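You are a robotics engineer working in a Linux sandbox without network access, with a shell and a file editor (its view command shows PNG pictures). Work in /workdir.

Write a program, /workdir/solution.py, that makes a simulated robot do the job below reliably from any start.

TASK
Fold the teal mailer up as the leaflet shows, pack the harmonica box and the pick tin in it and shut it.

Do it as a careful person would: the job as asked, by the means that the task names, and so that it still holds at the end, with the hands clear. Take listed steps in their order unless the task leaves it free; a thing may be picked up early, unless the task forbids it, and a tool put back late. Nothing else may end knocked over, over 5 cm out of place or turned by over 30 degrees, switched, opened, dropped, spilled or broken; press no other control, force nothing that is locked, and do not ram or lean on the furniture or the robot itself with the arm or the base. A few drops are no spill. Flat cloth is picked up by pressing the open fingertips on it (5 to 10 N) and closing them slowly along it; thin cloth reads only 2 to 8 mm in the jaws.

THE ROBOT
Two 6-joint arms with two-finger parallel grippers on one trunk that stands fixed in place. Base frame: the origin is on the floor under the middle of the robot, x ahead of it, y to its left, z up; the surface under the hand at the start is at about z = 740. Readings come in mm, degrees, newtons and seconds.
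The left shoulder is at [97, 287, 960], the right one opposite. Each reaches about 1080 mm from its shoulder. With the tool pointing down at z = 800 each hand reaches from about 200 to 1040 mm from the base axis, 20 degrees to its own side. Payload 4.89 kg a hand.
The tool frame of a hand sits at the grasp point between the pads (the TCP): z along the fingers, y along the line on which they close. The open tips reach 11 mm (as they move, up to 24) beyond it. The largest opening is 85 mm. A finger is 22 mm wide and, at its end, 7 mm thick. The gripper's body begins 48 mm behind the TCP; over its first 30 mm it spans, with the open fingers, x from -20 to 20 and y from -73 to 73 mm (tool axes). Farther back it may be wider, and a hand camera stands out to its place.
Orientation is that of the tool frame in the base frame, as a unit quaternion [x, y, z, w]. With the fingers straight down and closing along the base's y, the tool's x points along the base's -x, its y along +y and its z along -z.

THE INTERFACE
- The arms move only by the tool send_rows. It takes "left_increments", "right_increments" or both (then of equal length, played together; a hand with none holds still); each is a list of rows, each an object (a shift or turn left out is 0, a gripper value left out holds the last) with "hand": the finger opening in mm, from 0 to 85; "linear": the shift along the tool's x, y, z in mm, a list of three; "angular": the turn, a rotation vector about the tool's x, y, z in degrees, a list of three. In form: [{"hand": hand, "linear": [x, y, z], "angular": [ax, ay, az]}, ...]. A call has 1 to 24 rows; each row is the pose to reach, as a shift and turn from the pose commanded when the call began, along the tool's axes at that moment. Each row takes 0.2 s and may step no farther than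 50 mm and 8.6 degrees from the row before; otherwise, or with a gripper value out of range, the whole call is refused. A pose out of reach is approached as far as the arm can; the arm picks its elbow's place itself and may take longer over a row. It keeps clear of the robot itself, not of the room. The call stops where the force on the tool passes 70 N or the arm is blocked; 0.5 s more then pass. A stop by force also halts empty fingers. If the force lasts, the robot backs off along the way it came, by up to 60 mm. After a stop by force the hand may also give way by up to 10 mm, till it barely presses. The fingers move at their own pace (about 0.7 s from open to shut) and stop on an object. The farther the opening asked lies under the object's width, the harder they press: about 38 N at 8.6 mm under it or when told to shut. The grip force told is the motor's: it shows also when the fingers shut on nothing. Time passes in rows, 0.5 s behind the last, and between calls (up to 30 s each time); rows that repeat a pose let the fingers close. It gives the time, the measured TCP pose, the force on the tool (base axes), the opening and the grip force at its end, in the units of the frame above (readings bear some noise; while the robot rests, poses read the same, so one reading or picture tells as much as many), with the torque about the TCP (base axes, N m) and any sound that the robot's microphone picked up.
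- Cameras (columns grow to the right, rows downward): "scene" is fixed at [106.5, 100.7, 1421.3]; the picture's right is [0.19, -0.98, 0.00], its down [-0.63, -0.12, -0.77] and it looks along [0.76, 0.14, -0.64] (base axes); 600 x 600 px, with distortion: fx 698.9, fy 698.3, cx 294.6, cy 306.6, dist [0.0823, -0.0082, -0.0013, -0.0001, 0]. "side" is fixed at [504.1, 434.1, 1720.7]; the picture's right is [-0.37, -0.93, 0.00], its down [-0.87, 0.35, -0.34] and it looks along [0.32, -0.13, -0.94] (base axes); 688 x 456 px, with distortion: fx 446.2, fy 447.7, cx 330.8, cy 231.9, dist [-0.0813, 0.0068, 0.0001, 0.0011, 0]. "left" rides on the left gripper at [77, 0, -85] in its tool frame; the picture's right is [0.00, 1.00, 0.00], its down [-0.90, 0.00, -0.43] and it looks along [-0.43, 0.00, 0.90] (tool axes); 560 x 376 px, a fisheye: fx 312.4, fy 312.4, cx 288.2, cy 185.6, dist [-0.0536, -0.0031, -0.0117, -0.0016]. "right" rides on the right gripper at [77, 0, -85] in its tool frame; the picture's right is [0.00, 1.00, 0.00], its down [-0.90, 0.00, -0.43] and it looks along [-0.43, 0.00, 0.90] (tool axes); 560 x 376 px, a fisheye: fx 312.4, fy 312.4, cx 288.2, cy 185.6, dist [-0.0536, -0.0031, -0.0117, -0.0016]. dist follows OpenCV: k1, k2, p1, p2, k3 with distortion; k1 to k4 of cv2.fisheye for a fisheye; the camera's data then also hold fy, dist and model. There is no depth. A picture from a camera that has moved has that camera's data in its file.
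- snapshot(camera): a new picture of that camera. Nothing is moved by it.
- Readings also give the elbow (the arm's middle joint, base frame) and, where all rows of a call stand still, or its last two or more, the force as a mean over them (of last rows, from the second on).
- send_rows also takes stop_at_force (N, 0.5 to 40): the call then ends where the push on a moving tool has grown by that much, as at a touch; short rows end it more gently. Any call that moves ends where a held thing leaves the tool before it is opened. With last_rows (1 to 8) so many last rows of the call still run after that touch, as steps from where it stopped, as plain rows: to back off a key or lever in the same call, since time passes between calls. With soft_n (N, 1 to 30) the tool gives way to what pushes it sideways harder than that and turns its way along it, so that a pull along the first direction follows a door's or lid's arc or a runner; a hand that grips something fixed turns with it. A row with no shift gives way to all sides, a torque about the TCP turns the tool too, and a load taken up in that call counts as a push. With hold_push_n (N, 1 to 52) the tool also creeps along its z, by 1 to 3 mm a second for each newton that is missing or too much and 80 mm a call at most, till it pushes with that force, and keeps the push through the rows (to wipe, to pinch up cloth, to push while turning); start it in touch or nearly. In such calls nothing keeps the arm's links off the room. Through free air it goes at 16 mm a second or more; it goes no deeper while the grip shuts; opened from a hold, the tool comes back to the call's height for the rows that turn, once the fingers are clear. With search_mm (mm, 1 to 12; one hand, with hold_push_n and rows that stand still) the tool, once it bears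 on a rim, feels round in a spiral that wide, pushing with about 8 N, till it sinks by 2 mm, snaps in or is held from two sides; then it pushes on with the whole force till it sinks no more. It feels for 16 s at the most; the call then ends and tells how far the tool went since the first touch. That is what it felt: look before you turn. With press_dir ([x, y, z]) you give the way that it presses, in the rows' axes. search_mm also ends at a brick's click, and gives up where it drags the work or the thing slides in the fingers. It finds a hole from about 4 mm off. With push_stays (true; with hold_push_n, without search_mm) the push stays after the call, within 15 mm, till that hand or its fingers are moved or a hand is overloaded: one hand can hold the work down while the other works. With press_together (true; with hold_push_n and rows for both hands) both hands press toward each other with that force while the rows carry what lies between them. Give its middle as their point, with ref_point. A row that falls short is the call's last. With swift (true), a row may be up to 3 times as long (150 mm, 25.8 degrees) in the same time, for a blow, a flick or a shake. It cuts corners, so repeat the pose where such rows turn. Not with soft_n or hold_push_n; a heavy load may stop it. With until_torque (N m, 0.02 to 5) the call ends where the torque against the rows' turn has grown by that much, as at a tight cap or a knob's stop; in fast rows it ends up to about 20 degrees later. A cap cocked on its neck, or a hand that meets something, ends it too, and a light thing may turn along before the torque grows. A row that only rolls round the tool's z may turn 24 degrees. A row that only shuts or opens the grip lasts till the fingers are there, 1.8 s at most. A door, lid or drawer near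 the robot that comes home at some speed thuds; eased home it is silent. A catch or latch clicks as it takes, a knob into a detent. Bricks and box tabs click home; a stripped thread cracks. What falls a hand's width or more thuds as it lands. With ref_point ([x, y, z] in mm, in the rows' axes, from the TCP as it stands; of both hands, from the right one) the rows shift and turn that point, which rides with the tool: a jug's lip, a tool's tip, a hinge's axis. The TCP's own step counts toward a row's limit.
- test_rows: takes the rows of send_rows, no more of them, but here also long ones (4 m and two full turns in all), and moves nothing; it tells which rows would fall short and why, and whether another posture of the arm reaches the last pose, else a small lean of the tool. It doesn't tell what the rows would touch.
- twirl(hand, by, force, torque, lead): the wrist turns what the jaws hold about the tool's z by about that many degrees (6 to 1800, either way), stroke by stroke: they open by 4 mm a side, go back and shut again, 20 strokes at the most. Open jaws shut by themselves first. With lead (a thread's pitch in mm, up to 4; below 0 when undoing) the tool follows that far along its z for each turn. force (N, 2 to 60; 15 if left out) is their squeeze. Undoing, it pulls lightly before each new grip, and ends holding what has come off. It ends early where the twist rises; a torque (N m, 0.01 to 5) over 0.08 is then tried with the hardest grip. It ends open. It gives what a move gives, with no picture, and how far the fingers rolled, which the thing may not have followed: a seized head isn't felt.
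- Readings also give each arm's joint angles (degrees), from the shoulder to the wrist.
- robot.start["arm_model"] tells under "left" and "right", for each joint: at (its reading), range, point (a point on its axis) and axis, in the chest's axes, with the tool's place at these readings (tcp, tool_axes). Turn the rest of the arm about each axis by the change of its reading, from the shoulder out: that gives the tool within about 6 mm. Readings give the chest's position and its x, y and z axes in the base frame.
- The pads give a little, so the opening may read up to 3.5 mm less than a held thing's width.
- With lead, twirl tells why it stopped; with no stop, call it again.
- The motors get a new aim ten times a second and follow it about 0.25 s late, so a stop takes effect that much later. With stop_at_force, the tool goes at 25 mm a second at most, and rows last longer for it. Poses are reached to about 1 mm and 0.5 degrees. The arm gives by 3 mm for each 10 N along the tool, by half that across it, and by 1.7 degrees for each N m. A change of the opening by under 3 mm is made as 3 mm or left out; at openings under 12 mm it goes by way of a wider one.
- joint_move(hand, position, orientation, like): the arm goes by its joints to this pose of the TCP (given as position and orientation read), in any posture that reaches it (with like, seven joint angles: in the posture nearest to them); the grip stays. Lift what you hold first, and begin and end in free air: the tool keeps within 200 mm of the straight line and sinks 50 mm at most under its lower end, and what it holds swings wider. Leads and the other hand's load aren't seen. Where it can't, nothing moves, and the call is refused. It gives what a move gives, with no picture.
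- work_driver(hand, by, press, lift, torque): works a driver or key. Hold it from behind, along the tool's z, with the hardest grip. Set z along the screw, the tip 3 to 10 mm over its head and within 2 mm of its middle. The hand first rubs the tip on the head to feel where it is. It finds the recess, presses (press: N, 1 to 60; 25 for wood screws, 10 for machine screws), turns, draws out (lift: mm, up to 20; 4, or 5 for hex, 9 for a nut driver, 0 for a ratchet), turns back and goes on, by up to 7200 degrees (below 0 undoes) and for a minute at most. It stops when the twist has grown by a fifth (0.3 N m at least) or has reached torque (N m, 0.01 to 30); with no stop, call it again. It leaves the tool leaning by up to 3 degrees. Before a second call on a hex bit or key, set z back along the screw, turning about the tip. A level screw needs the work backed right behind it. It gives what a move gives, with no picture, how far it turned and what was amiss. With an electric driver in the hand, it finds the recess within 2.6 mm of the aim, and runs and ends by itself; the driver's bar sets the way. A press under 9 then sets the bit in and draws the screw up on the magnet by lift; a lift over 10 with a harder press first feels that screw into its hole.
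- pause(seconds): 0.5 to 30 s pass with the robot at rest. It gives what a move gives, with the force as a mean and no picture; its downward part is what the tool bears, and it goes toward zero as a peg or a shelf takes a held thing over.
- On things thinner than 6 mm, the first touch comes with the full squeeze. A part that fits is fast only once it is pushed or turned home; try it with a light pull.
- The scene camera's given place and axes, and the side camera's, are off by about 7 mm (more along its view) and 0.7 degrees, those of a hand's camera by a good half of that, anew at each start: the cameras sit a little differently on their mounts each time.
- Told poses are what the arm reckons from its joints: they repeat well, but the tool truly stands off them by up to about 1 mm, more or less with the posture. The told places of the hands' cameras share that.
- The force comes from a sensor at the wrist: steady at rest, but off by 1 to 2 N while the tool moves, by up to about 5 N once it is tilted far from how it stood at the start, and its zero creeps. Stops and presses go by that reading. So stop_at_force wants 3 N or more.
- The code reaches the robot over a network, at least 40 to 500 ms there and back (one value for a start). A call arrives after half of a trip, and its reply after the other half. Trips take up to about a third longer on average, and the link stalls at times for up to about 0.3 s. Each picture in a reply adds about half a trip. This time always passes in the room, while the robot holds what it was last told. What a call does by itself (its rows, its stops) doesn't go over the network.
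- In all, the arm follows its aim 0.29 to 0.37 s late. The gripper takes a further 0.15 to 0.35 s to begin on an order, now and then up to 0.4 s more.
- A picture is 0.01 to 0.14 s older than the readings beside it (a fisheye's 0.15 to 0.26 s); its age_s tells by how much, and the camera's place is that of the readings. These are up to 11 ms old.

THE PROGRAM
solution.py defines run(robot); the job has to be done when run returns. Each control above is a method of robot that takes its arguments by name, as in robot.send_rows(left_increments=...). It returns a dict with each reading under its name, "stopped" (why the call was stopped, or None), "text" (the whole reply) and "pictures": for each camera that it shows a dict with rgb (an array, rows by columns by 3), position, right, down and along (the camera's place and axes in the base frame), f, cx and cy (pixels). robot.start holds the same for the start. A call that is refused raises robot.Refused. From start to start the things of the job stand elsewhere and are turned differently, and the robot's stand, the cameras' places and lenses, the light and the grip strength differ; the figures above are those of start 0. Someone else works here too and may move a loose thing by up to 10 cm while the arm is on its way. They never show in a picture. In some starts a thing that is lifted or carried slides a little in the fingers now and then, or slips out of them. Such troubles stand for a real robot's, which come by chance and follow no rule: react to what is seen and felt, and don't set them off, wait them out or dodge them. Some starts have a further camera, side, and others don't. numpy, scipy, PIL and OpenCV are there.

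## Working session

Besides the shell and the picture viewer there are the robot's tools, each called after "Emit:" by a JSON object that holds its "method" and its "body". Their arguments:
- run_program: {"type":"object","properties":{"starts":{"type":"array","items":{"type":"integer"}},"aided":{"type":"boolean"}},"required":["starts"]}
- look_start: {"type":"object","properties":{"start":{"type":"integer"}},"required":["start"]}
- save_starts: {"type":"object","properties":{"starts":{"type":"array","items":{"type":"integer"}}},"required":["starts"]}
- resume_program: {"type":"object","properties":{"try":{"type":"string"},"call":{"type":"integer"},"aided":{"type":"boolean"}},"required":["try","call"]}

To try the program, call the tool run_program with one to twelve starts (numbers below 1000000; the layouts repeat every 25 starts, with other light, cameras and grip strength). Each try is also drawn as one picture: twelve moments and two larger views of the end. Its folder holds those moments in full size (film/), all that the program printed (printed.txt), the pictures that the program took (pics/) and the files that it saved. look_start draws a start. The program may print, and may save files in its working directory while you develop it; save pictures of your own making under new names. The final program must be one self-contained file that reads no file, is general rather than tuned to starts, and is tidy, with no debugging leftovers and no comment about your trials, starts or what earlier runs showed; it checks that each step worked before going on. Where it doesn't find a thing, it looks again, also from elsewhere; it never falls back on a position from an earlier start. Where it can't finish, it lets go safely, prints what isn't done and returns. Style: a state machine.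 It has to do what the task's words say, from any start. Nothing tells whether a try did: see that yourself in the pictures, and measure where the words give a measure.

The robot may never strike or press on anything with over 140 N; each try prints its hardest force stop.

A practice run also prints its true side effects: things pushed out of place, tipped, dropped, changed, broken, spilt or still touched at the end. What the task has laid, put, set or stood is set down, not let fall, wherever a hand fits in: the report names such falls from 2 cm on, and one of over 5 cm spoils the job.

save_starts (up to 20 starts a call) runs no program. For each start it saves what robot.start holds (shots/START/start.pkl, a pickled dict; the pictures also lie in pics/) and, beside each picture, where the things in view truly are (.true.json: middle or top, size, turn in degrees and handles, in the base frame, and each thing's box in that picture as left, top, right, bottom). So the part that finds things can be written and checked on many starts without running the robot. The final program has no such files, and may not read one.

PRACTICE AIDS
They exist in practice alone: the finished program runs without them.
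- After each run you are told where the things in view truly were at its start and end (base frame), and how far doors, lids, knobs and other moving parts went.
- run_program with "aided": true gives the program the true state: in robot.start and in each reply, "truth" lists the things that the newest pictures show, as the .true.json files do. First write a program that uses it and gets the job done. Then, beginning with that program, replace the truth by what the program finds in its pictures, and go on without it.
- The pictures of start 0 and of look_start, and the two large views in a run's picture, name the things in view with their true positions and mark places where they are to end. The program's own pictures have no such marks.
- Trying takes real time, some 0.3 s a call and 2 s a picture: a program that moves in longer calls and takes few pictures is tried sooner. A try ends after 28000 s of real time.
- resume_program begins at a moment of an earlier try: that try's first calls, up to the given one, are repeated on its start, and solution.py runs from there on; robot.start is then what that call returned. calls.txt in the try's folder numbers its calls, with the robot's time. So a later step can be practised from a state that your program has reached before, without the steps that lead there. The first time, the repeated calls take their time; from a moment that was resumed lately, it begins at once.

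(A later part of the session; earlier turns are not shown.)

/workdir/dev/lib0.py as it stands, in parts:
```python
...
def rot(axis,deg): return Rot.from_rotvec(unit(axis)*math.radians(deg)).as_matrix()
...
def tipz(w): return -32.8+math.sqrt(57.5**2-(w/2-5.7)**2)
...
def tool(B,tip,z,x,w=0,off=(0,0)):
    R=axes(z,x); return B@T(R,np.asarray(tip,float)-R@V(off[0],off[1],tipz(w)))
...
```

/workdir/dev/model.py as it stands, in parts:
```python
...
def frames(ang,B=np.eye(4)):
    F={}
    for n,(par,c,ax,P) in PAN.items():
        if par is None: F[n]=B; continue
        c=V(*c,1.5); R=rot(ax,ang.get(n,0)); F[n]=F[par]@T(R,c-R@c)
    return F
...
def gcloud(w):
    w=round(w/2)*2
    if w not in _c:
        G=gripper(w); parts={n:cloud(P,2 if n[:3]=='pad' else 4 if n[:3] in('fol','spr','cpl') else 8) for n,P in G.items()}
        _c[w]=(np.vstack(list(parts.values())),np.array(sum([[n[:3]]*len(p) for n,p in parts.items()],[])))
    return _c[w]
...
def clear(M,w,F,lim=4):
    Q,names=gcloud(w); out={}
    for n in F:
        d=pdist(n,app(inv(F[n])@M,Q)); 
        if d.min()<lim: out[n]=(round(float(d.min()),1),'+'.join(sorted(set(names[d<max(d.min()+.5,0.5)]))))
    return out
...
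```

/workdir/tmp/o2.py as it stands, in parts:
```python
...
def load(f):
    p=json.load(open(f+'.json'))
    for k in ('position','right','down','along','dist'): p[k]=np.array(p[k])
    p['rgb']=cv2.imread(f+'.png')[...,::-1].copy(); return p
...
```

```bash
cd /workdir; cat dev/model.py; cat runs/017_start2/log.txt | cut -c1-170; cat dev/chk.py dev/mock.py
```

```text
from lib0 import *
from scipy.spatial import ConvexHull, cKDTree
def mir(P): return [(-x,y) for x,y in P]
def flip(P): return [(x,-y) for x,y in P]
def rect(x0,x1,y0,y1): return [(x0,y0),(x1,y0),(x1,y1),(x0,y1)]
EAR=[(80,48),(117,48),(120.6,52),(120.6,88),(96.5,102),(80,103.5)]
WING=[(71.4,108.7),(78,110),(87,113),(97,118),(108.5,129),(122,145.5),(122,168),(71.4,186)]
PAN={'base':(None,None,None,rect(-83.1,83.1,-45.5,45.5)),
 'front':('base',(0,-45.5),(-1,0,0),rect(-80,80,-105.5,-45.5)),
 'back':('base',(0,45.5),(1,0,0),rect(-80,80,45.5,106.4)),
 'lid':('back',(0,106.4),(1,0,0),rect(-71.4,71.4,106.4,194)),
 'tuck':('lid',(0,194),(1,0,0),[(-66.5,194),(66.5,194),(66.5,233),(61,245),(49,250),(-49,250),(-61,245),(-66.5,233)])}
for k,s in (('R',1),('L',-1)):
    m=(lambda P:P) if s>0 else mir; ax=(0,-s,0)
    PAN['fear'+k]=('front',(80*s,0),ax,m(flip(EAR))); PAN['bear'+k]=('back',(80*s,0),ax,m(EAR))
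    PAN['wing'+k]=('lid',(71.4*s,0),ax,m(WING))
    PAN['out'+k]=('base',(83.1*s,0),ax,m(rect(83.1,144.3,-45.5,45.5)))
    PAN['top'+k]=('out'+k,(144.3*s,0),ax,m(rect(144.3,151.1,-42.5,42.5)))
    PAN['in'+k]=('top'+k,(151.1*s,0),ax,m([(151.1,-42.5),(210,-39.7),(210,39.7),(151.1,42.5)]))
def frames(ang,B=np.eye(4)):
    F={}
    for n,(par,c,ax,P) in PAN.items():
        if par is None: F[n]=B; continue
        c=V(*c,1.5); R=rot(ax,ang.get(n,0)); F[n]=F[par]@T(R,c-R@c)
    return F
def prism(P): return np.array([(x,y,z) for x,y in P for z in (0,3)],float)
def boxp(x,y,z): return np.array([(a,b,c) for a in x for b in y for c in z],float)
def link(a,b,r,hx):
    t=np.linspace(0,2*np.pi,8,endpoint=False)
    return np.array([(x,p[0]+r*np.cos(k),p[1]+r*np.sin(k)) for x in (-hx,hx) for p in (a,b) for k in t])
def cyl(r,z0,z1):
    return np.array([(r*np.cos(k),r*np.sin(k),z) for z in (z0,z1) for k in np.linspace(0,2*np.pi,12,endpoint=False)])
def gripper(w):
    tz=tipz(w); h=w/2; G={}
    P=V(7.5+h,tz-44.5); O=P+V(18,-6.5); S=V(13.2,-77.3); D=V(30.6,-83.3)
    K=O+(D-S)-V(18,-6.5)+V(0,0); a=math.atan2(*(P-S))-math.atan2(37,44)
    E=D+V(31.5*math.cos(a)-4.1*math.sin(a),-31.5*math.sin(a)-4.1*math.cos(a))
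    for k,s in (('a',1),('b',-1)):
        m=V(1,s,1)
        G['pad'+k]=np.vstack([boxp((-11,11),(h,h+7),(tz-37.5,tz)),boxp((-8,8),(h,h+11),(tz-37.5,tz-6))])*m
        G['fol'+k]=np.vstack([link(P,O,6,13.5),boxp((-8,8),(h+5,h+12),(tz-33,tz-32))])*m
        G['cpl'+k]=link(O,E,6,11)*m; G['drv'+k]=link(D,E,9,11)*m; G['spr'+k]=link(S,P,6,19.5)*m
    G['palm']=np.vstack([boxp((-20,20),(-22,22),(-80,-50)),cyl(39,-142,-78)])
    G['wrist']=cyl(41,-290,-142)
    G['cam']=boxp((62,98),(-15,15),(-114,-78)); G['brk']=boxp((30,70),(-8,8),(-122,-98)); G['blk']=boxp((-50,-30),(-19,19),(-118,-82))
    return G
_c={}
def cloud(P,step=4.):
    H=ConvexHull(P); out=[P[H.vertices]]
    for t in P[H.simplices]:
        n=int(max(np.linalg.norm(t[i]-t[i-1]) for i in range(3))/step)+1
        i,j=np.meshgrid(np.arange(n+1),np.arange(n+1)); k=i+j<=n
        out.append(t[0]+np.outer(i[k]/n,t[1]-t[0])+np.outer(j[k]/n,t[2]-t[0]))
    Q=np.vstack(out); return Q[np.unique(np.round(Q/(step*.6)),axis=0,return_index=True)[1]]
def gcloud(w):
    w=round(w/2)*2
    if w not in _c:
        G=gripper(w); parts={n:cloud(P,2 if n[:3]=='pad' else 4 if n[:3] in('fol','spr','cpl') else 8) for n,P in G.items()}
        _c[w]=(np.vstack(list(parts.values())),np.array(sum([[n[:3]]*len(p) for n,p in parts.items()],[])))
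    return _c[w]
EQ={n:ConvexHull(np.array(v[3],float)).equations for n,v in PAN.items()}
def pdist(n,Q):
    d=(Q[:,:2]@EQ[n][:,:2].T+EQ[n][:,2]).max(1); z=np.abs(Q[:,2]-1.5)-1.5
    return np.hypot(np.maximum(d,0),np.maximum(z,0))+np.minimum(np.maximum(d,z),0)
def clear(M,w,F,lim=4):
    Q,names=gcloud(w); out={}
    for n in F:
        d=pdist(n,app(inv(F[n])@M,Q)); 
        if d.min()<lim: out[n]=(round(float(d.min()),1),'+'.join(sorted(set(names[d<max(d.min()+.5,0.5)]))))
    return out
def armpts(h,M):
    q,sl,(sh,e1,e2,w0,w1,w2)=ik(h,M); n=unit(w1-w0); a5=unit(w2-w1); out=[]
    for a,b,r in ((sh,e1,60),(e1-n*55,e2+n*20,62),(e2,w0,42),(w0-n*40,w1,42),(w1-a5*50,w2,42),(w2-M[:3,2]*50,w2+M[:3,2]*100,42)):
        out+=[(*(a+(b-a)*t),r) for t in np.linspace(0,1,int(np.linalg.norm(b-a)/20)+2)]
    return np.array(out)
def handgap(ML,wl,MR,wr):
    A=app(ML,gcloud(wl)[0][::3]); B=app(MR,gcloud(wr)[0][::3]); a=armpts('left',ML); b=armpts('right',MR)
    ta,tb=cKDTree(A),cKDTree(B)
    return min((v,k) for k,v in zip(('gg','Ag','gA','AA'),(tb.query(A)[0].min(),(tb.query(a[:,:3])[0]-a[:,3]).min(),(ta.query(b[:,:3])[0]-b[:,3]).min(),(np.linalg.norm(a[:,None,:3]-b[None,:,:3],axis=2)-a[:,None,3]-b[None,:,3]).min())))
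def tablegap(h,M,w,edge):
    Q,names=gcloud(w); Q=app(M,Q); a=armpts(h,M)
    def d(P):
        o=edge-(P[:,0]-P[:,1])/2**.5; z=P[:,2]-740
        return np.hypot(np.maximum(o,0),np.maximum(z,0))+np.minimum(np.maximum(o,z),0)
    g=d(Q); body=names!='pad'
    return g[~body].min(),g[body].min(),(d(a[:,:3])-a[:,3]).min()
def draw(scenes,fn,views=((0,0),(90,0),(0,90)),s=1.0,span=(460,330),cols=None,ctr=(0,30,90)):
    ims=[]
    for title,ang,hands in scenes:
        F=frames(ang); objs=[(app(F[n],prism(PAN[n][3])),(160,170,40)) for n in F]
        for k,(M,w) in enumerate(hands): objs+=[(app(M,P),((90,90,200),(200,120,90))[k] if n[:3]!='pad' else (40,40,40)) for n,P in gripper(w).items()]
        for az,el in views:
            f=rot(Z,az)@V(0,cs(el)[0],-cs(el)[1]); r=rot(Z,az)@V(1,0,0); up=np.cross(r,f)
            im=np.full((int(span[1]*s),int(span[0]*s),3),255,np.uint8)
            for P,c in sorted(objs,key=lambda o:-o[0].mean(0)@f):
                P=P-V(*ctr); uv=cv2.convexHull(np.round(np.c_[(P@r+span[0]/2)*s,(span[1]/2-P@up)*s]).astype(np.int32))
                o=im.copy(); cv2.fillConvexPoly(o,uv,c); im=cv2.addWeighted(o,.5,im,.5,0); cv2.polylines(im,[uv],True,(0,0,0),1)
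            cv2.putText(im,title,(4,14),0,.45,(0,0,0)); im[:,-1]=0; im[-1]=0; ims.append(im)
    cols=cols or len(views)
    while len(ims)%cols: ims.append(ims[0]*0+255)
    cv2.imwrite(fn,np.vstack([np.hstack(ims[i:i+cols]) for i in range(0,len(ims),cols)]))
if __name__=='__main__':
    import sys,glob; sys.path.insert(0,'../tmp'); from o2 import load
    fs=sorted(glob.glob('../runs/008_start13/pics/*_left.png'))[6:9]; ims=[]
    for f,(p,q,w) in zip((fs[0],fs[2]),(([572.8, 336.8, 878.4],[-0.467, 0.595, 0.461, 0.463],0),([573.5, 365.3, 899.4],[-0.278, 0.672, 0.625, 0.283],0))):
        P=load(f[:-4]); M=T(Rot.from_quat(q).as_matrix(),p); im=cv2.resize(P['rgb'],None,fx=2.2,fy=2.2,interpolation=cv2.INTER_CUBIC)
        for n,G in gripper(w).items():
            cv2.polylines(im,[cv2.convexHull((project(P,app(M,cloud(G)))*2.2).astype(np.int32))],True,(255,255,0),1)
        ims.append(im[:560,:900])
    cv2.imwrite('../tmp/a.png',np.hstack(ims)[...,::-1])
free t=145 box[-0.  0.  1.] y0.0 t0 FL[-1.4 -2.8  0.2] FR[-1.2  1.5  0.6] w0.0/30.0 fw=90 lfe=89 llw=1 lwt2=85 l=1 rbe=89 rfe=89 riw=98 row=90 rwt2=81 tf=56
lid held t=151 box[-4.6  2.8  2. ] y-1.0 t0 FL[ 0.2 -0.6  0.4] FR[-1.   2.   2.4] w0.0/3.1 bw=91 fw=90 liw=94 lwt2=85 l=-1 rbe=89 rfe=89 riw=98 rlw=-1 row=90 rwt2=81 tf=5
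tuck t=154 box[-4.6  2.8  2. ] y-1.0 t0 FL[-0.5 -3.7  1.2] FR[0.1 3.8 1.1] w0.0/3.1 bw=91 fw=90 llw=1 lwt2=85 l=-1 rbe=89 rfe=89 riw=98 rlw=-1 row=90 rwt2=81 tf=160
tuck free t=159 box[-3.8  1.6  2. ] y-1.0 t0 FL[ 0.1  0.1 -0.7] FR[-0.6  1.7  0.7] w0.0/3.1 bw=91 fw=90 llw=1 lwt2=85 l=-1 rbe=89 rfe=89 riw=98 rlw=-1 row=90 rwt2=81 tf=9
over t=162 box[-4.   0.6  2. ] y0.0 t0 FL[ 1.  -0.5 -1.1] FR[-0.6  2.1  1. ] w0.0/3.1 bw=91 fw=90 llw=1 lwt2=85 l=-1 rbe=89 rfe=89 riw=98 rlw=-0 row=90 rwt2=81 tf=93
behind wing t=164 box[-4.   0.6  2. ] y0.0 t0 FL[ 0.  -1.8 -0.1] FR[-0.3  1.9  0.4] w44.4/2.9 bw=91 lbe=89 llw=1 lwt2=85 l=-1 rbe=89 rfe=89 riw=98 row=90 rwt2=81 tf=93
wing rolled t=166 box[ 20.4 -24.5   2. ] y25.0 t0 FL[-2.   0.   1.1] FR[1.9 0.8 0.6] w44.4/6.7 bw=91 lbe=89 llw=8 lwt2=85 l=-2 rbe=89 rfe=89 riw=98 rlw=25 row=90 rwt2=81 
wing 28 t=167 box[ 17.6 -23.    2. ] y23.0 t0 FL[-0.4  0.1  0.1] FR[0.1 0.9 0.3] w28.1/6.5 bw=91 lbe=89 llw=4 lwt2=85 l=-1 rbe=89 rfe=89 riw=98 rlw=23 row=90 rwt2=81 tf=9
wing 14 t=168 box[ 13.1 -19.3   2. ] y18.0 t0 FL[ 0.5 -1.   0. ] FR[0.5 1.1 0.6] w13.9/5.5 bw=91 lbe=89 llw=3 lwt2=85 l=-2 rbe=89 rfe=89 riw=98 rlw=19 row=90 rwt2=81 tf=9
wing 0 t=170 box[ 10.3 -17.8   2. ] y16.0 t0 FL[ 0.2 -0.9  0.1] FR[0.3 1.2 0.6] w0.0/5.3 bw=91 lbe=89 llw=6 lwt2=85 l=-2 rbe=89 rfe=89 riw=98 rlw=17 row=90 rwt2=81 tf=93
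R off t=173 box[ 10.3 -17.8   2. ] y16.0 t0 FL[ 1.  -1.7  0.1] FR[-0.8  2.2  0. ] w0.0/30.0 bw=91 lbe=89 lfe=89 liw=94 llw=2 low=90 lwt2=85 rlw=9 row=90 rwt2=81 tf=92
behind wing t=174 box[  6.2 -18.2   2. ] y17.0 t0 FL[ 0.7 -1.9  0.4] FR[-0.3  1.8  0.3] w0.0/43.9 bw=91 lbe=89 liw=94 llw=2 low=90 lwt2=85 rbe=89 rlw=9 row=90 rwt2=81 tf=
wing rolled t=176 box[-71.4 -60.6   2. ] y14.0 t0 FL[ 1.8 -1.6 -0.6] FR[0.3 2.1 0.9] w0.0/43.9 bw=91 lbe=89 llw=1 lwt2=85 l=1 rbe=89 rfe=89 riw=98 rlw=9 row=90 rwt2=81 tf
wing 28 t=178 box[-72.3 -60.4   1. ] y14.0 t0 FL[ 1.3 -1.8 -0.4] FR[-0.6  2.2  0.5] w0.0/28.1 bw=91 lbe=89 llw=1 lwt2=85 l=1 rbe=89 rfe=89 riw=98 rlw=9 row=90 rwt2=81 tf=
wing 14 t=179 box[-72.3 -60.4   1. ] y14.0 t0 FL[ 1.6 -2.  -0.6] FR[-0.7  1.4  0.8] w0.0/13.9 bw=91 lbe=89 llw=1 lwt2=85 l=1 rbe=89 rfe=89 riw=98 rlw=9 row=90 rwt2=81 tf=
wing 0 t=181 box[-72.3 -60.4   1. ] y14.0 t0 FL[ 1.4 -1.9 -0.5] FR[-0.2  2.1  0.6] w0.0/0.0 bw=91 lbe=89 llw=1 lwt2=85 l=1 rbe=89 rfe=89 riw=98 rlw=9 row=90 rwt2=81 tf=92
wing free t=184 box[-73.6 -68.3   1. ] y18.0 t0 FL[ 1.3 -1.2 -0.1] FR[-0.9  2.2  0.9] w43.9/0.0 bw=91 lbe=89 llw=1 lwt2=85 l=1 rbe=89 rfe=89 riw=98 rlw=9 row=90 rwt2=81 t
wing free t=189 box[-73.8 -69.3   1. ] y18.0 t0 FL[ 0.9 -1.7  0.4] FR[-1.   2.   0.7] w43.9/43.9 bw=91 lbe=89 lfe=89 liw=94 llw=1 low=90 lwt2=85 l=1 rlw=9 rwt2=81 tf=92
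above t=192 box[-9.9 -4.  15. ] y7.0 t14 FL[ 0.2  0.2 -0.5] FR[ 1.9  0.2 11. ] w78.0/40.3 bw=91 fw=90 llw=1 lwt2=85 l=24 rbe=89 rfe=89 riw=98 rlw=18 row=90 rwt2=81 tf=92
held t=194 box[-29.8  16.3   1. ] y3.0 t0 FL[-0.   0.1 -0.4] FR[-0.3  1.3  0.6] w78.0/40.1 bw=89 fw=90 llw=1 lwt2=85 l=10 rbe=89 rfe=89 riw=98 rlw=7 row=90 rwt2=81 tf=93
lid 32 t=195 box[-28.8 -23.5   2. ] y8.0 t0 FL[-0.3 -0.3 -0.5] FR[-0.2  1.2  0.4] w78.0/40.1 bw=91 fw=90 llw=1 lwt2=85 l=12 rbe=89 rfe=89 riw=98 rlw=6 row=90 rwt2=81 tf=9
lid 42 t=196 box[-29.7 -29.7   1. ] y5.0 t0 FL[-0.9  0.1  0.1] FR[-0.3  1.3  0. ] w78.0/40.1 bw=91 fw=90 llw=1 lwt2=85 l=11 rbe=89 rfe=89 riw=98 rlw=6 row=90 rwt2=81 tf=9
v65 t=198 box[-30.2 -30.6   1. ] y4.0 t0 FL[-0.9 -0.4 -0.4] FR[-0.4  1.2  0.1] w65.3/40.1 bw=91 fw=90 llw=1 lwt2=85 l=11 rbe=89 rfe=89 riw=98 rlw=6 row=90 rwt2=81 tf=92
v52 t=200 box[-29.3 -33.3   2. ] y5.0 t1 FL[-0.6 -0.1  0.1] FR[-0.3  1.5  0.5] w55.2/40.1 bw=91 fw=90 llw=1 lwt2=85 l=7 rbe=89 rfe=89 riw=98 rlw=6 row=90 rwt2=81 tf=96
v39 t=201 box[-25.6 -70.   22. ] y4.0 t18 FL[-0.4 -0.4 -0.9] FR[-0.4  1.3  0. ] w56.4/40.1 bw=91 fw=90 llw=1 lwt2=85 l=7 rbe=89 rfe=89 riw=98 rlw=6 row=90 rwt2=81 tf=111
lid 63 t=203 box[-28.2 -68.7  20. ] y2.0 t25 FL[ 2.   0.3 14.8] FR[-0.6  1.3  0.3] w55.7/40.1 bw=91 fw=90 liw=94 lwt2=85 l=37 rbe=89 rfe=89 riw=98 rlw=5 row=90 rwt2=82 tf
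loose t=204 box[-28.2 -68.7  20. ] y2.0 t25 FL[-2.5 -0.2 13.2] FR[-0.4  1.1  0.4] w57.1/40.1 bw=90 fw=90 liw=94 lwt2=85 l=42 rbe=89 rfe=89 riw=95 rlw=2 row=90 rwt2=84 tf=
lid 91 t=206 box[ -29.4 -101.7   37. ] y0.0 t54 FL[ 1.   5.2 12.5] FR[-0.2  1.  -0.1] w55.7/40.1 bw=89 fw=91 liw=94 lwt2=85 l=43 rbe=89 rfe=89 riw=93 rlw=-1 row=90 rwt2=8
off t=207 box[-31.5 -88.3  30. ] y0.0 t23 FL[-0.5 -0.3 -1.4] FR[-0.   1.3  0.5] w55.2/40.1 bw=89 fw=91 lwt2=85 l=16 rbe=89 rfe=89 riw=93 rlw=-2 row=90 rwt2=86 tf=106
pressed t=210 box[ -30.5 -125.9   36. ] y0.0 t52 FL[-0.2 -0.7  0.9] FR[-0.2  0.9 -0.4] w55.7/40.1 bw=89 fw=91 lwt2=85 l=22 rbe=89 rfe=89 riw=93 rlw=-2 row=90 rwt2=86 tf=1
end t=214 box[ -32.6 -108.   108. ] y0.0 t35 FL[-0.9 -1.  -1.1] FR[-0.6  1.2  0. ] w55.9/40.1 bw=89 fw=91 lwt2=85 l=16 rbe=89 rfe=89 riw=93 rlw=-2 row=90 rwt2=86 tf=115
import sys,os,pickle,json,glob
from model import *
import mock
src=open('lib0.py').read()+open(sys.argv[1]).read(); open('../solution.py','w').write(src)
os.chdir('../tmp'); g={}; exec(src,g); m=mock.Mock(int(sys.argv[2]))
if len(sys.argv)>3:
    B=T(rot(Z,float(sys.argv[5])),(float(sys.argv[3]),float(sys.argv[4]),740))
    for t in m.start['truth']:
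        if t['name']=='teal mailer': t['centre']=list(B[:3,3]); t['yaw']=yaw(B)
    for h,e in zip(HANDS,sys.argv[6:8]):
        M=eval(e,{**g,'B':B}); m.P[h]=M
        for d in (m.start,m.st): d[h+'_position']=list(M[:3,3]); d[h+'_orientation']=list(Rot.from_matrix(M[:3,:3]).as_quat())
bots=[]; tags=[]
def say(b,tag,B=None,out=False):
    if tag=='dragged':
        for t in m.start['truth']:
            if t['name']=='teal mailer': t['centre']=list(B[:3,3]); t['yaw']=yaw(B)
    bots[:]=[b]; tags.append((tag,len(m.log)))
g['say']=say; g['log']=lambda *a:None
g['run'](m); b=bots[0]; print('clock',m.st['clock'],'calls',m.calls)
i0=0; last=None
for tag,i1 in tags:
    if i1==i0: continue
    L=m.log[i0:i1]; hg=min(handgap(P['left'],w['left'],P['right'],w['right']) for P,w in L[::2]+L[-1:])
    tg={h:np.array([tablegap(h,P[h],w[h],b.edge) for P,w in L]).min(0) for h in HANDS}
    q={h:np.array([ik(h,P[h])[0] for P,w in m.log[max(0,i0-1):i1]]) for h in HANDS}
    print('%-10s hands %4.0f%s table L%s R%s'%(tag,*hg,tg['left'].round(),tg['right'].round()),*[q[h][-1].round().astype(int) for h in HANDS],*[round(np.abs(np.diff(q[h],axis=0)).max()) for h in HANDS])
    i0=i1
pickle.dump((m.log,tags,b.box()),open('log.pkl','wb'))
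import pickle,json,sys,glob
import numpy as np
from scipy.spatial.transform import Rotation as Rot
from lib0 import T,ik,HANDS
class Mock:
    class Refused(Exception): pass
    def __init__(s,n):
        s.start=pickle.load(open(f'/workdir/shots/{n}/start.pkl','rb'))
        s.start['truth']=json.load(open(f'/workdir/shots/{n}/pics/000_scene.true.json'))['things']
        s.st=dict(s.start); s.P={h:T(Rot.from_quat(s.start[h+'_orientation']).as_matrix(),s.start[h+'_position']) for h in HANDS}
        s.log=[]; s.w={h:85. for h in HANDS}; s.calls=0
    def send_rows(s,**kw):
        P0=dict(s.P); n=max(len(kw.get(h+'_increments',[])) for h in HANDS); s.calls+=1
        for i in range(n):
            for h in HANDS:
                if h+'_increments' in kw:
                    r=kw[h+'_increments'][i]
                    s.P[h]=P0[h]@T(Rot.from_rotvec(np.radians(r.get('angular',[0,0,0]))).as_matrix(),r.get('linear',[0,0,0]))
                    s.w[h]=r.get('hand',s.w[h])
            s.log.append((dict(s.P),dict(s.w)))
        for h in HANDS:
            s.st[h+'_position']=list(s.P[h][:3,3]); s.st[h+'_orientation']=list(Rot.from_matrix(s.P[h][:3,:3]).as_quat()); s.st[h+'_opening']=s.w[h]
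        s.st['clock']+=0.2*n+0.9
        return dict(s.st)
    def snapshot(s,camera): return dict(s.st)
    def pause(s,seconds): return dict(s.st)
if __name__=='__main__':
    g={}; exec(open(sys.argv[1]).read(),g); m=Mock(int(sys.argv[2])); g['run'](m); print('clock',m.st['clock'],'calls',m.calls)
```

```bash
cd /workdir; cat dev/x1.py dev/x2.py dev/x4.py; cat dev/x3.py
```

```text
NAME={1:'right',-1:'left'}
def hold(B,s,a,out=0,x=38,lean=30):
    co,si=cs(lean)
    return B@FR(a)@tool(np.eye(4),(s*x+s*si*out,-80-co*out,1.5),(-s*si,co,0),X,3)
def leanR(s,a): return axes((-s*cs(a)[1],0,-cs(a)[0]),-Y)
def side(b,B,s,psi=60,top=95):
    W,H=NAME[s],NAME[-s]; h=lambda a:hold(B,-s,a); R=leanR(s,45)
    def ear(F,e,a,r=29,hh=32):
        co,si=cs(a); n=F[:3,:3]@V(-s*si,0,co)
        return B@touch(app(F,(s*(80+r*co+1.5*si),e*(45.5+hh),1.5+r*si-1.5*co)),R,n)
    out=lambda M,d:M@shift(0,0,-d)
    F=FR(top)
    b.move({W:[out(ear(F,-1,-25),90),ear(F,-1,-25)]},{W:0})
    b.move({W:[ear(F,-1,a) for a in (0,20,40,60,80,100,115,115)]}); say(b,'front ear',B,True)
    b.move({W:[out(ear(F,-1,115),80)]}); say(b,'off',B)
    F=BK(b.fresh.get('teal mailer back wall',{}).get('now') or 50)
    b.move({W:[out(ear(F,1,-18),70),ear(F,1,-18)]}); say(b,'behind',B)
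    b.move({W:[ear(F,1,a) for a in (0,20,40,60,80,100,115,115)]}); say(b,'back ear',B,True)
    R=leanR(s,52)
    def flap(a,r,lean,y=-20):
        co,si=cs(a)
        return B@touch((s*(83.1+r*co+1.5*si),y,1.5+r*si-1.5*co),leanR(s,lean),(-s*si,0,co))
    low=lambda x,z=1.5:B@touch((s*x,-22,z),R,-Z)
    b.move({W:[out(ear(F,1,115),80),low(225,60),low(225)],H:[h(psi),shift(0,0,35)@h(psi)]}); say(b,'lifted',B,True)
    b.move({W:[low(200),flap(12,117,52)]}); say(b,'under',B)
    b.move({W:[flap(20,116,52),flap(30,114,52)],H:[h(psi)]}); say(b,'30',B)
    b.move({W:[flap(a,l,n,-20+(a-30)/3) for a,l,n in ((40,112,52),(50,110,52),(60,108,50),(70,105,45),(80,100,40),(92,98,35),(92,98,35))]}); say(b,'side up',B,True)
    b.snap('scene')
    b.move({H:[h(90),h(90)]}); say(b,'wall up',B,True)
    def roll(a,r,lean,w):
        co,si=cs(a); n=V(-s*co,0,-si)
        return B@touch(V(s*80,8,65)+r*V(-s*si,0,co)-1.5*n,leanR(s,lean),n,w)
    b.move({W:[roll(15,38,30,0),roll(30,38,25,0),roll(45,38,20,0),roll(60,38,15,0),roll(60,38,15,0)]}); say(b,'roll60',B,True)
    b.move({W:[roll(60,38,15,0)]},{W:30}); say(b,'open30',B)
    def low2(x,z,w,lean=0): return B@tool(np.eye(4),(s*x,8,z),leanR(s,lean)[:,2],-Y,w,off=(0,-s*w/2))
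    b.move({W:[low2(45,80,30,8),low2(45,72,30,8),low2(45,72,30,8)]}); say(b,'flat',B)
    b.move({W:[low2(45,70,55,8)]*2},{W:55}); say(b,'open55',B)
    b.move({W:[low2(44,60,55,7),low2(44,50,55,6),low2(46,40,55,5),low2(50,32,55,4),low2(53,26,55,3),low2(53,26,55,3)]}); say(b,'down',B,True)
    for w in (45,35,25,15,6):
        b.move({W:[low2(79.7-w/2-max(0,w-20)*.1,22,w)]},{W:w}); say(b,'pinch%d'%w,B); log(b.last['text'][:300])
    say(b,'pinched',B,True); b.snap('scene')
    b.move({W:[low2(79.7-20,22,40)]},{W:40}); say(b,'opened',B,True)
    b.move({W:[low2(79.7-20,90,40),low2(120,150,40,20)]}); say(b,'away',B,True)
def run(robot):
    b=Bot(robot); prepare(b); B=b.box()
    var={574:'A',528:'B'}.get(round(robot.start['left_position'][0]),'C'); print('variant',var)
    h=lambda a,out=0:hold(B,-1,a,out)
    Rp=axes((-.9,-.5,-1),(0,0,-1)); press=lambda z:B@touch((45,74,3+z),Rp,-Z)
    b.move({'left':[shift(0,0,150)@h(45,30),shift(0,0,40)@h(0,60),h(0,55)],'right':[press(100),press(10)]},{'left':30,'right':0}); b.snap('left')
    b.move({'left':[h(0),h(0)]}); say(b,'at wall',B)
    b.move({'left':[h(0)]},{'left':0}); say(b,'pinched',B,True)
    b.move({'right':[press(0),press(-6),press(-6)]}); say(b,'pressed',B)
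    A=lambda a:B@BK(-a)@inv(B)@h(0)
    top=100
    b.move({'left':[A(a) for a in steps(0,45,6)]+[A(45)]}); say(b,'45',B)
    b.move({'left':[A(a) for a in steps(45,top,6)]+[A(top)]}); say(b,'back',B,True); b.snap('scene')
    b.move({'left':[A(a) for a in steps(top,58,8)]}); say(b,'58',B)
    b.move({'right':[press(0)@shift(0,0,-15),shift(*(B[:3,:3]@V(130,0,30)))@press(0),shift(*(B[:3,:3]@V(200,-20,150)))@press(0)]}); say(b,'R off',B)
    b.move({'left':[A(a) for a in steps(58,0,8)]+[A(0)]}); say(b,'down',B,True)
    if var=='B':
        Rp=axes((-1,-.1,-1),(0,1,0)); press=lambda z:B@touch((50,30,3+z),Rp,-Z)
        b.move({'left':[h(a) for a in steps(0,100,7)]+[h(100)],'right':[shift(*(B[:3,:3]@V(80,0,0)))@press(120)]}); say(b,'front',B,True)
        b.move({'right':[press(10),press(-6),press(-6)]})
        b.move({'left':[h(a) for a in steps(100,55,7)]+[h(55)]}); b.move({'left':[h(55)]},{'left':30}); b.move({'left':[h(55,50)]}); say(b,'let go',B,True)
        Rl=axes((.35,.3,-1),X)
        def p(a,r=47,d=0):
            F=FR(a); return B@touch(app(F,(-20,-45.5-r,-d)),Rl,F[:3,2])
        b.move({'left':[p(20,95)]},{'left':0}); b.move({'left':[p(20,70),p(25)]})
        for top,wait in ((150,0),(165,0),(178,0),(186,0),(186,8)):
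            b.move({'left':[p(a) for a in steps(50,top,15)]+[p(top)]}); say(b,'front%d'%top,B,True)
            if wait: b.take(robot.pause(seconds=wait))
            b.move({'left':[p(a) for a in steps(top,60,15)]+[p(60)]}); say(b,'rest',B,True)
        b.take(robot.pause(seconds=6)); say(b,'rest later',B,True)
        return
    b.move({'left':[h(a) for a in steps(0,95,7)]+[h(95)]}); say(b,'front',B,True)
    B=B@T(rot(Z,45),(-20,60,0)); b.move({'left':[h(95),h(95)]},mm=20); say(b,'moved',B,True)
    side(b,B,1)
    b.move({'right':[hold(B,1,90,60),hold(B,1,90),hold(B,1,90)]},{'right':25})
    b.move({'right':[hold(B,1,90)]},{'right':0}); say(b,'R holds',B,True)
    b.move({'left':[h(90)]},{'left':25})
    b.move({'left':[h(90,80)],'right':[hold(B,1,95)]})
    side(b,B,-1)
    b.move({'right':[hold(B,1,90)]},{'right':60}); b.move({'right':[hold(B,1,90,80)]}); say(b,'free',B,True); b.snap('scene')
def leanR(s,a): return axes((-s*cs(a)[1],0,-cs(a)[0]),-Y)
def run(robot):
    b=Bot(robot); B=b.box(); s=1; W='right'; say(b,'start',B,True)
    def inner(x,z,w,lean=0): return B@tool(np.eye(4),(s*x,3,z),leanR(s,lean)[:,2],-Y,w,off=(0,s*w/2))
    def roll(a,r,lean,w):
        co,si=cs(a); n=V(-s*co,0,-si)
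        return B@touch(V(s*80,3,65)+r*V(-s*si,0,co)-1.5*n,leanR(s,lean),n,w)
    b.move({W:[roll(0,25,35,0)]*4},{W:56})
    b.move({W:[inner(x,z,56,l) for x,z,l in ((66,97,30),(57,92,25),(50,84,19),(45,76,12),(42,66,6),(42,55,3),(44,44,0),(48,34,0),(50,24,0))]}); say(b,'rolled',B,True)
    def pinch(w,z,xo=85.5):
        r=b.move({W:[inner(xo-max(w,10),z,max(w,10))]*3},{W:w}); say(b,'pinch%d'%w,B,True)
    for w in (30,18,6): pinch(w,20)
    b.move({W:[inner(79.7-10,20,20)]},{W:20})
    b.move({W:[inner(79.7-10,80,20)]}); say(b,'away',B,True)
    top=lambda z:B@touch((s*79,-12,z),axes((-.2,.25,-1),-Y),-Z)
    b.move({W:[top(72)]*2},{W:0})
    b.move({W:[top(58)]*2}); say(b,'top',B,True)
    b.move({'left':[b.cmd['left']]},{'left':50}); say(b,'L open',B,True)
    R=axes((.75,-.1,-.66),-Y)
    def p(a,r=54):
        F=BK(a); return B@touch(app(F,(-104,45.5+r,-1)),R,F[:3,2])
    R2=axes((.8,-.05,-.55),-Y)
    def p(a,r=100,x=-60):
        F=BK(a); return B@touch(app(F,(x,45.5+r,-1)),R2,F[:3,2])
    b.move({'left':[b.cmd['left']@shift(0,0,-90),B@T(R2,(-190,60,170)),p(22,185,-170),p(26,180,-55)]},{'left':0}); say(b,'L behind',B,True)
    b.move({'left':[p(a,r,-55) for a,r in ((38,180),(50,178),(62,175),(75,170),(85,170),(85,170))]},mm=20); say(b,'80',B,True)
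    for top in (93,100,108):
        b.move({'left':[p(a,170,-55) for a in (80,top-4,top,top)]},mm=25); say(b,top,B,True)
        b.move({'left':[p(a,170,-55) for a in (80,65,55,55)]}); say(b,'off',B,True)
    b.take(robot.pause(seconds=3)); say(b,'later',B,True)
    b.snap('scene')
NAME={1:'right',-1:'left'}
def hold(B,s,a,out=0):
    x,lean=(38,30) if s<0 else (32,27)
    co,si=cs(lean)
    return B@FR(a)@tool(np.eye(4),(s*x+s*si*out,-80-co*out,1.5),(-s*si,co,0),X,3)
def leanR(s,a): return axes((-s*cs(a)[1],0,-cs(a)[0]),-Y)
def back(M,d): return M@shift(0,0,-d)
def LID(l): return BK(90)@about((0,106.4,1.5),X,l)
def TUCK(l,t): return LID(l)@about((0,194,1.5),X,t)
def ear(B,s,F,e,a,lean=58,hh=27):
    r=np.interp(a,(60,85,125,150),(30,24,24,28))
    co,si=cs(a); n=F[:3,:3]@V(-s*si,0,co)
    return B@touch(app(F,(s*(80+r*co+1.5*si),e*(45.5+hh),1.5+r*si-1.5*co)),leanR(s,lean),n)
def flap(B,s,a,r,lean,y=-15):
    co,si=cs(a)
    return B@touch((s*(83.1+r*co+1.5*si),y,1.5+r*si-1.5*co),leanR(s,lean),(-s*si,0,co))
def inner(B,s,x,z,w,lean=0,y=-10): return B@tool(np.eye(4),(s*x,y,z),leanR(s,lean)[:,2],-Y,w,off=(0,s*w/2))
def run(robot):
    b=Bot(robot); B=b.box(); b.edge=164; say(b,'start',B,True)
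    R=axes((-.8,-.05,-.55),-Y)
    def p(a,r=175,x=55):
        F=BK(a); return B@touch(app(F,(x,45.5+r,-1)),R,F[:3,2])
    b.move({'right':[back(b.cmd['right'],60),B@T(R,(200,20,170))]}); D=B@shift(45,-30,0)@inv(B); B=D@B
    b.move({'left':[D@b.cmd['left']],'right':[B@T(R,(200,60,150))]},mm=20); b.move({'right':[p(22,180,170),p(26,178)]}); say(b,'behind',B)
    b.move({'right':[p(a) for a in (38,50,62,75,85,92,92)]},mm=25); say(b,'92',B,True)
    b.move({'right':[p(a) for a in (97,100,100)]},mm=25); say(b,'100',B,True)
    b.move({'right':[p(80),p(70),p(70,175,170)]}); say(b,'off',B,True)
    b.move({'right':[hold(B,1,90,110),hold(B,1,90,50),hold(B,1,90),hold(B,1,90)]},{'right':25}); say(b,'R at',B)
    b.move({'right':[hold(B,1,90)]},{'right':0}); say(b,'R holds',B,True)
    b.move({'left':[b.cmd['left']]},{'left':25})
    s=-1; W='left'; H='right'; h=hold(B,1,90)
    F=FR(90); b.move({W:[back(b.cmd[W],70),back(ear(B,s,F,-1,-25),70)]}); say(b,'L off',B)
    b.move({W:[back(ear(B,s,F,-1,-25),40),ear(B,s,F,-1,-25)]},{W:0})
    b.move({W:[ear(B,s,F,-1,a) for a in (0,20,40,60,80,100,120,140,158,158)]}); say(b,'front ear',B,True)
    b.move({W:[ear(B,s,F,-1,a) for a in (130,100,75,60)]}); say(b,'off',B,True)
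    G=BK(90)
    b.move({W:[B@shift(s*75,0,0)@inv(B)@ear(B,s,F,-1,60),B@shift(s*35,0,0)@inv(B)@ear(B,s,G,1,-20),ear(B,s,G,1,-20)]}); say(b,'behind',B)
    b.move({W:[ear(B,s,G,1,a) for a in (0,20,40,60,80,100,120,140,155,155)]}); say(b,'back ear',B,True)
    b.move({W:[ear(B,s,G,1,a) for a in (130,100,75,60)]}); say(b,'off',B,True); b.snap('right')
    low=lambda x,z=1.5:B@touch((s*x,-15,z),leanR(s,50),-Z)
    b.move({W:[low(170,60),low(232,60),low(232)],H:[h,h,shift(0,0,40)@h]}); say(b,'lifted',B,True)
    b.move({W:[low(205),flap(B,s,12,116,50)]}); say(b,'under',B)
    b.move({W:[flap(B,s,20,115,50),flap(B,s,30,113,50)],H:[h]}); say(b,'30',B,True)
    b.move({W:[flap(B,s,a,l,n) for a,l,n in ((40,112,50),(50,110,50),(60,108,50),(70,105,45),(80,100,40),(92,98,35),(92,98,35))]}); say(b,'side up',B,True); b.snap('right')
    def roll(a,r,lean,w):
        co,si=cs(a); n=V(-s*co,0,-si)
        return B@touch(V(s*80,-10,65)+r*V(-s*si,0,co)-1.5*n,leanR(s,lean),n,w)
    b.move({W:[roll(0,25,35,0)]*4},{W:56})
    b.move({W:[inner(B,s,x,z,56,l) for x,z,l in ((66,97,30),(57,92,25),(50,84,19),(45,76,12),(42,66,6),(42,55,3),(44,44,0),(48,34,0),(50,24,0))]}); say(b,'rolled',B,True)
    for w in (30,18,6):
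        b.move({W:[inner(B,s,85.5-max(w,10),20,max(w,10))]*3},{W:w}); say(b,'pinch%d'%w,B,w==6)
    b.move({W:[inner(B,s,69.7,20,20)]},{W:20})
    b.move({W:[inner(B,s,69.7,80,20)]}); say(b,'away',B)
    top=lambda z:B@touch((s*79,-12,z),axes((-.2*s,.25,-1),-Y),-Z)
    b.move({W:[top(72)]*2},{W:0})
    b.move({W:[top(57)]*2}); say(b,'top',B,True)
    b.move({W:[top(100)]}); say(b,'done',B,True); b.snap('scene'); b.snap('right')
    def tk(l,t,d=0): return B@TUCK(l,t)@tool(np.eye(4),(-30,232+d,1.5),-Y,-X,3)
    b.move({W:[shift(0,0,130)@top(100),tk(0,0,50)]},{W:40}); b.move({W:[tk(0,0),tk(0,0)]}); say(b,'at tuck',B)
    b.move({W:[tk(0,0)]},{W:0}); say(b,'tuck held',B,True)
    b.move({W:[tk(-40*k,112*k) for k in steps(0,1,.08)]+[tk(-40,112)]}); say(b,'tuck 120',B,True)
    b.move({W:[tk(-40+50*k,112-52*k) for k in steps(0,1,.15)]}); b.move({W:[tk(10,60)]},{W:40}); b.move({W:[tk(10,60,45)]}); say(b,'tuck free',B,True); b.snap('scene')
def lookpose(p,dist,a,tilt=0):
    R=rot(Z,a)@rot(Y,-tilt)@axes(-Z,-X)
    d=R@unit((-.26,0,.97))
    return T(R,np.asarray(p,float)-d*dist-R@V(77,0,-85))
def run(robot):
    b=Bot(robot); B=b.box(); c=B[:3,3]; m=app(B,(0,50,0)); b.edge=160
    tin=V(*b.truth['pick tin']['centre']); ha=V(*b.truth['harmonica box']['centre'])
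    b.move({'left':[lookpose(m,380,-35)]}); b.snap('left'); b.snap('scene')
    b.move({'left':[lookpose(c,230,35)]}); b.snap('left'); say(b,'look')
    b.move({'left':[lookpose(app(TB,(-700,170,0)),260,-45)],'right':[lookpose(tin,220,30)]}); b.snap('left'); b.snap('right')
    b.move({'right':[lookpose(tin+V(-60,-160,0),330,30)]})
    u=-TB[:3,:3]@Y
    def drag(tag,w,depth,d,turn=0,mm=20,lean=(0,0),p=(0,0),a=0):
        B=b.box(); q=app(B,(*p,3))
        R=rot(Z,a)@rot(Y,lean[0])@rot(X,lean[1])@axes(-Z,-X)
        P=touch(q,R,-Z,w) if any(lean) else tool(np.eye(4),q,R[:,2],R[:,0],w)
        b.move({'left':[shift(0,0,25)@P,shift(0,0,8)@P,shift(0,0,8)@P]},{'left':w})
        P=shift(0,0,-depth)@P
        b.move({'left':[P,P]}); F0=V(*b.last['left_force'])
        D=shift(*(d*u))@about(q,Z,turn)
        b.move({'left':[D@P,D@P]},mm=mm,deg=5); F=V(*b.last['left_force']); B1=b.box()
        b.move({'left':[shift(0,0,25)@D@P]}); B2=b.box()
        print(tag,'F0',F0,'F',F,'slip',(app(B1,(*p,0))-app(D@B,(*p,0)))[:2],(app(B2,(*p,0))-app(D@B,(*p,0)))[:2],'yaw %.0f'%wrap(yaw(B2)-yaw(D@B)))
    drag('open 2.5',85,2.5,70); drag('open 6',85,6,-70); drag('open 12',85,12,70); drag('open6 slow',85,6,-70,mm=7)
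    drag('turn 3',85,3,0,30); drag('turn 10',85,10,0,-30)
    drag('closed 3',0,3,70); drag('closed 8',0,8,-70); drag('lean',0,4,70,lean=(-25,0)); drag('leanx',0,4,-70,lean=(0,25))
    r=unit((ha[0]-60,ha[1]-420,0)); a=math.degrees(math.atan2(r[1],r[0]))
    b.move({'left':[shift(0,0,150)@b.cmd['left'],lookpose(ha,260,a,30)]},{'left':85}); b.snap('left'); say(b,'look')
    R=rot(Z,a)@rot(Y,-36)@axes(-Z,-X); P=touch(V(ha[0],ha[1],761)+5*r,R,-Z)
    b.move({'left':[shift(0,0,40)@P,shift(0,0,8)@P,shift(0,0,-3)@P,shift(0,0,-3)@P]},{'left':0}); F0=b.last['left_force']
    b.move({'left':[shift(*(-150*r-3*Z))@P]*2},mm=20); print('harm',F0,b.last['left_force'],V(*b.truth['harmonica box']['centre'])-ha+150*r,b.truth['harmonica box']['tilt'])
    b.move({'left':[lookpose(b.truth['harmonica box']['centre'],220,a,0)]},{'left':85}); b.snap('left'); say(b,'look')
```

```bash
cd /workdir/dev; cat > ../tmp/c2.py <<'E'
import sys; sys.path.insert(0,'/workdir/dev')
from model import *
ang=dict(front=90,back=90,fearR=90,fearL=90,bearR=90,bearL=90,outR=90,outL=90,topR=85,topL=85,inR=95,inL=95)
F=frames(ang)
for w in (33,38):
  for tilt in (0,6,-6):
    row=[]
    for yc in (-20,-16,-12,-8,-4,0,4):
        for z in range(4,60):
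            M=tool(np.eye(4),(0,yc,z),rot(X,tilt)@-Z,-X,w)
            if not clear(M,w,F,1.0): break
        row.append(z)
    print(w,tilt,row)
for w in (61,67):
  for tilt in (0,10,20):
    row=[]
    for yc in (-20,-16,-8,0,10,20,24):
        for z in range(4,60):
            M=tool(np.eye(4),(0,yc,z),rot(X,tilt)@-Z,-Y,w)
            if not clear(M,w,F,1.0): break
        row.append(z)
    print(w,tilt,row)
E
python3 ../tmp/c2.py; python3 - <<'E'
import json
t=json.load(open('/workdir/shots/0/pics/000_scene.true.json'))
for x in t['things']:
    if x['name'] in('harmonica box','pick tin','teal mailer inside','teal mailer'): print(x)
print([k for k in t])
E
```

```text
33 0 [59, 59, 59, 59, 59, 59, 59]
33 6 [59, 59, 59, 59, 59, 59, 59]
33 -6 [59, 59, 59, 59, 59, 59, 59]
38 0 [59, 59, 59, 59, 59, 59, 59]
38 6 [59, 59, 59, 59, 59, 59, 59]
38 -6 [59, 59, 59, 59, 59, 59, 59]
61 0 [5, 5, 5, 59, 59, 59, 59]
61 10 [29, 21, 7, 7, 7, 59, 59]
61 20 [33, 34, 23, 8, 8, 8, 8]
67 0 [4, 4, 4, 59, 59, 59, 59]
67 10 [28, 21, 6, 6, 6, 59, 59]
67 20 [32, 33, 23, 8, 8, 8, 8]
{'name': 'teal mailer', 'centre': [787.0, 253.0, 741.0], 'size': [166.0, 91.0, 3.0], 'yaw': -124.0, 'tilt': 0, 'foot_top_z': [740.0, 743.0], 'box': [218, 321, 349, 414]}
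{'name': 'harmonica box', 'centre': [992.0, 518.0, 750.0], 'size': [108.0, 33.0, 21.0], 'yaw': -100.0, 'tilt': 0, 'foot_top_z': [740.0, 761.0], 'box': [122, 239, 185, 273]}
{'name': 'teal mailer inside', 'top': [791.0, 251.0, 743.0], 'size': [122.0, 64.0], 'yaw': -124.0}
{'name': 'pick tin', 'centre': [580.0, 46.0, 748.0], 'size': [61.0, 39.0, 17.0], 'yaw': 59.0, 'tilt': 0, 'foot_top_z': [740.0, 757.0], 'box': [396, 483, 460, 542]}
['time_s', 'things']
```

```bash
cd /workdir/dev; cat > ../tmp/c2.py <<'E'
import sys; sys.path.insert(0,'/workdir/dev')
from model import *
for w in (0,33,61):
    Q,n=gcloud(w); d=tipz(w)-Q[:,2]
    print(w,[(k,round(float(np.abs(Q[(d>=k-5)&(d<k+5),1]).max()))) for k in range(5,150,10)])
ang=dict(front=90,back=90,fearR=90,fearL=90,bearR=90,bearL=90,outR=90,outL=90,topR=85,topL=85,inR=95,inL=95)
for lid in (0,-20,-45):
  F=frames({**ang,'lid':lid})
  for tilt in (0,8,16):
   for yw in (0,30):
    row=[]
    for yc in (-16,-12,-8,-4,0,4,8,12):
        for z in range(4,60,2):
            M=tool(np.eye(4),(0,yc,z),rot(X,tilt)@-Z,rot(Z,yw)@-X,36)
            if not clear(M,36,F,0.5): break
        row.append(z)
    print(lid,tilt,yw,row)
E
python3 ../tmp/c2.py
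```

```text
0 [(5, 11), (15, 11), (25, 11), (35, 21), (45, 32), (55, 40), (65, 47), (75, 58), (85, 65), (95, 64), (105, 52), (115, 42), (125, 38), (135, 38), (145, 38)]
33 [(5, 27), (15, 27), (25, 27), (35, 37), (45, 47), (55, 51), (65, 55), (75, 59), (85, 66), (95, 69), (105, 66), (115, 42), (125, 38), (135, 38), (145, 38)]
61 [(5, 41), (15, 41), (25, 41), (35, 51), (45, 61), (55, 62), (65, 64), (75, 65), (85, 67), (95, 71), (105, 70), (115, 38), (125, 38), (135, 38), (145, 38)]
0 0 0 [58, 58, 58, 58, 58, 58, 58, 58]
0 0 30 [58, 58, 58, 58, 58, 58, 58, 58]
0 8 0 [58, 46, 58, 58, 58, 58, 58, 58]
0 8 30 [58, 48, 58, 58, 58, 58, 58, 58]
0 16 0 [58, 56, 44, 40, 38, 58, 58, 58]
0 16 30 [58, 58, 44, 40, 38, 36, 58, 58]
-20 0 0 [58, 30, 26, 28, 40, 50, 58, 58]
-20 0 30 [58, 28, 24, 22, 30, 40, 52, 58]
-20 8 0 [58, 46, 34, 32, 30, 26, 26, 36]
-20 8 30 [58, 48, 34, 32, 30, 26, 26, 38]
-20 16 0 [58, 56, 44, 40, 38, 36, 34, 32]
-20 16 30 [58, 58, 44, 40, 38, 36, 34, 32]
-45 0 0 [58, 30, 26, 22, 22, 26, 30, 34]
-45 0 30 [58, 28, 24, 22, 22, 26, 30, 34]
-45 8 0 [58, 46, 34, 32, 30, 26, 24, 22]
-45 8 30 [58, 48, 34, 32, 30, 26, 24, 22]
-45 16 0 [58, 56, 44, 40, 38, 36, 34, 32]
-45 16 30 [58, 58, 44, 40, 38, 36, 34, 32]
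```

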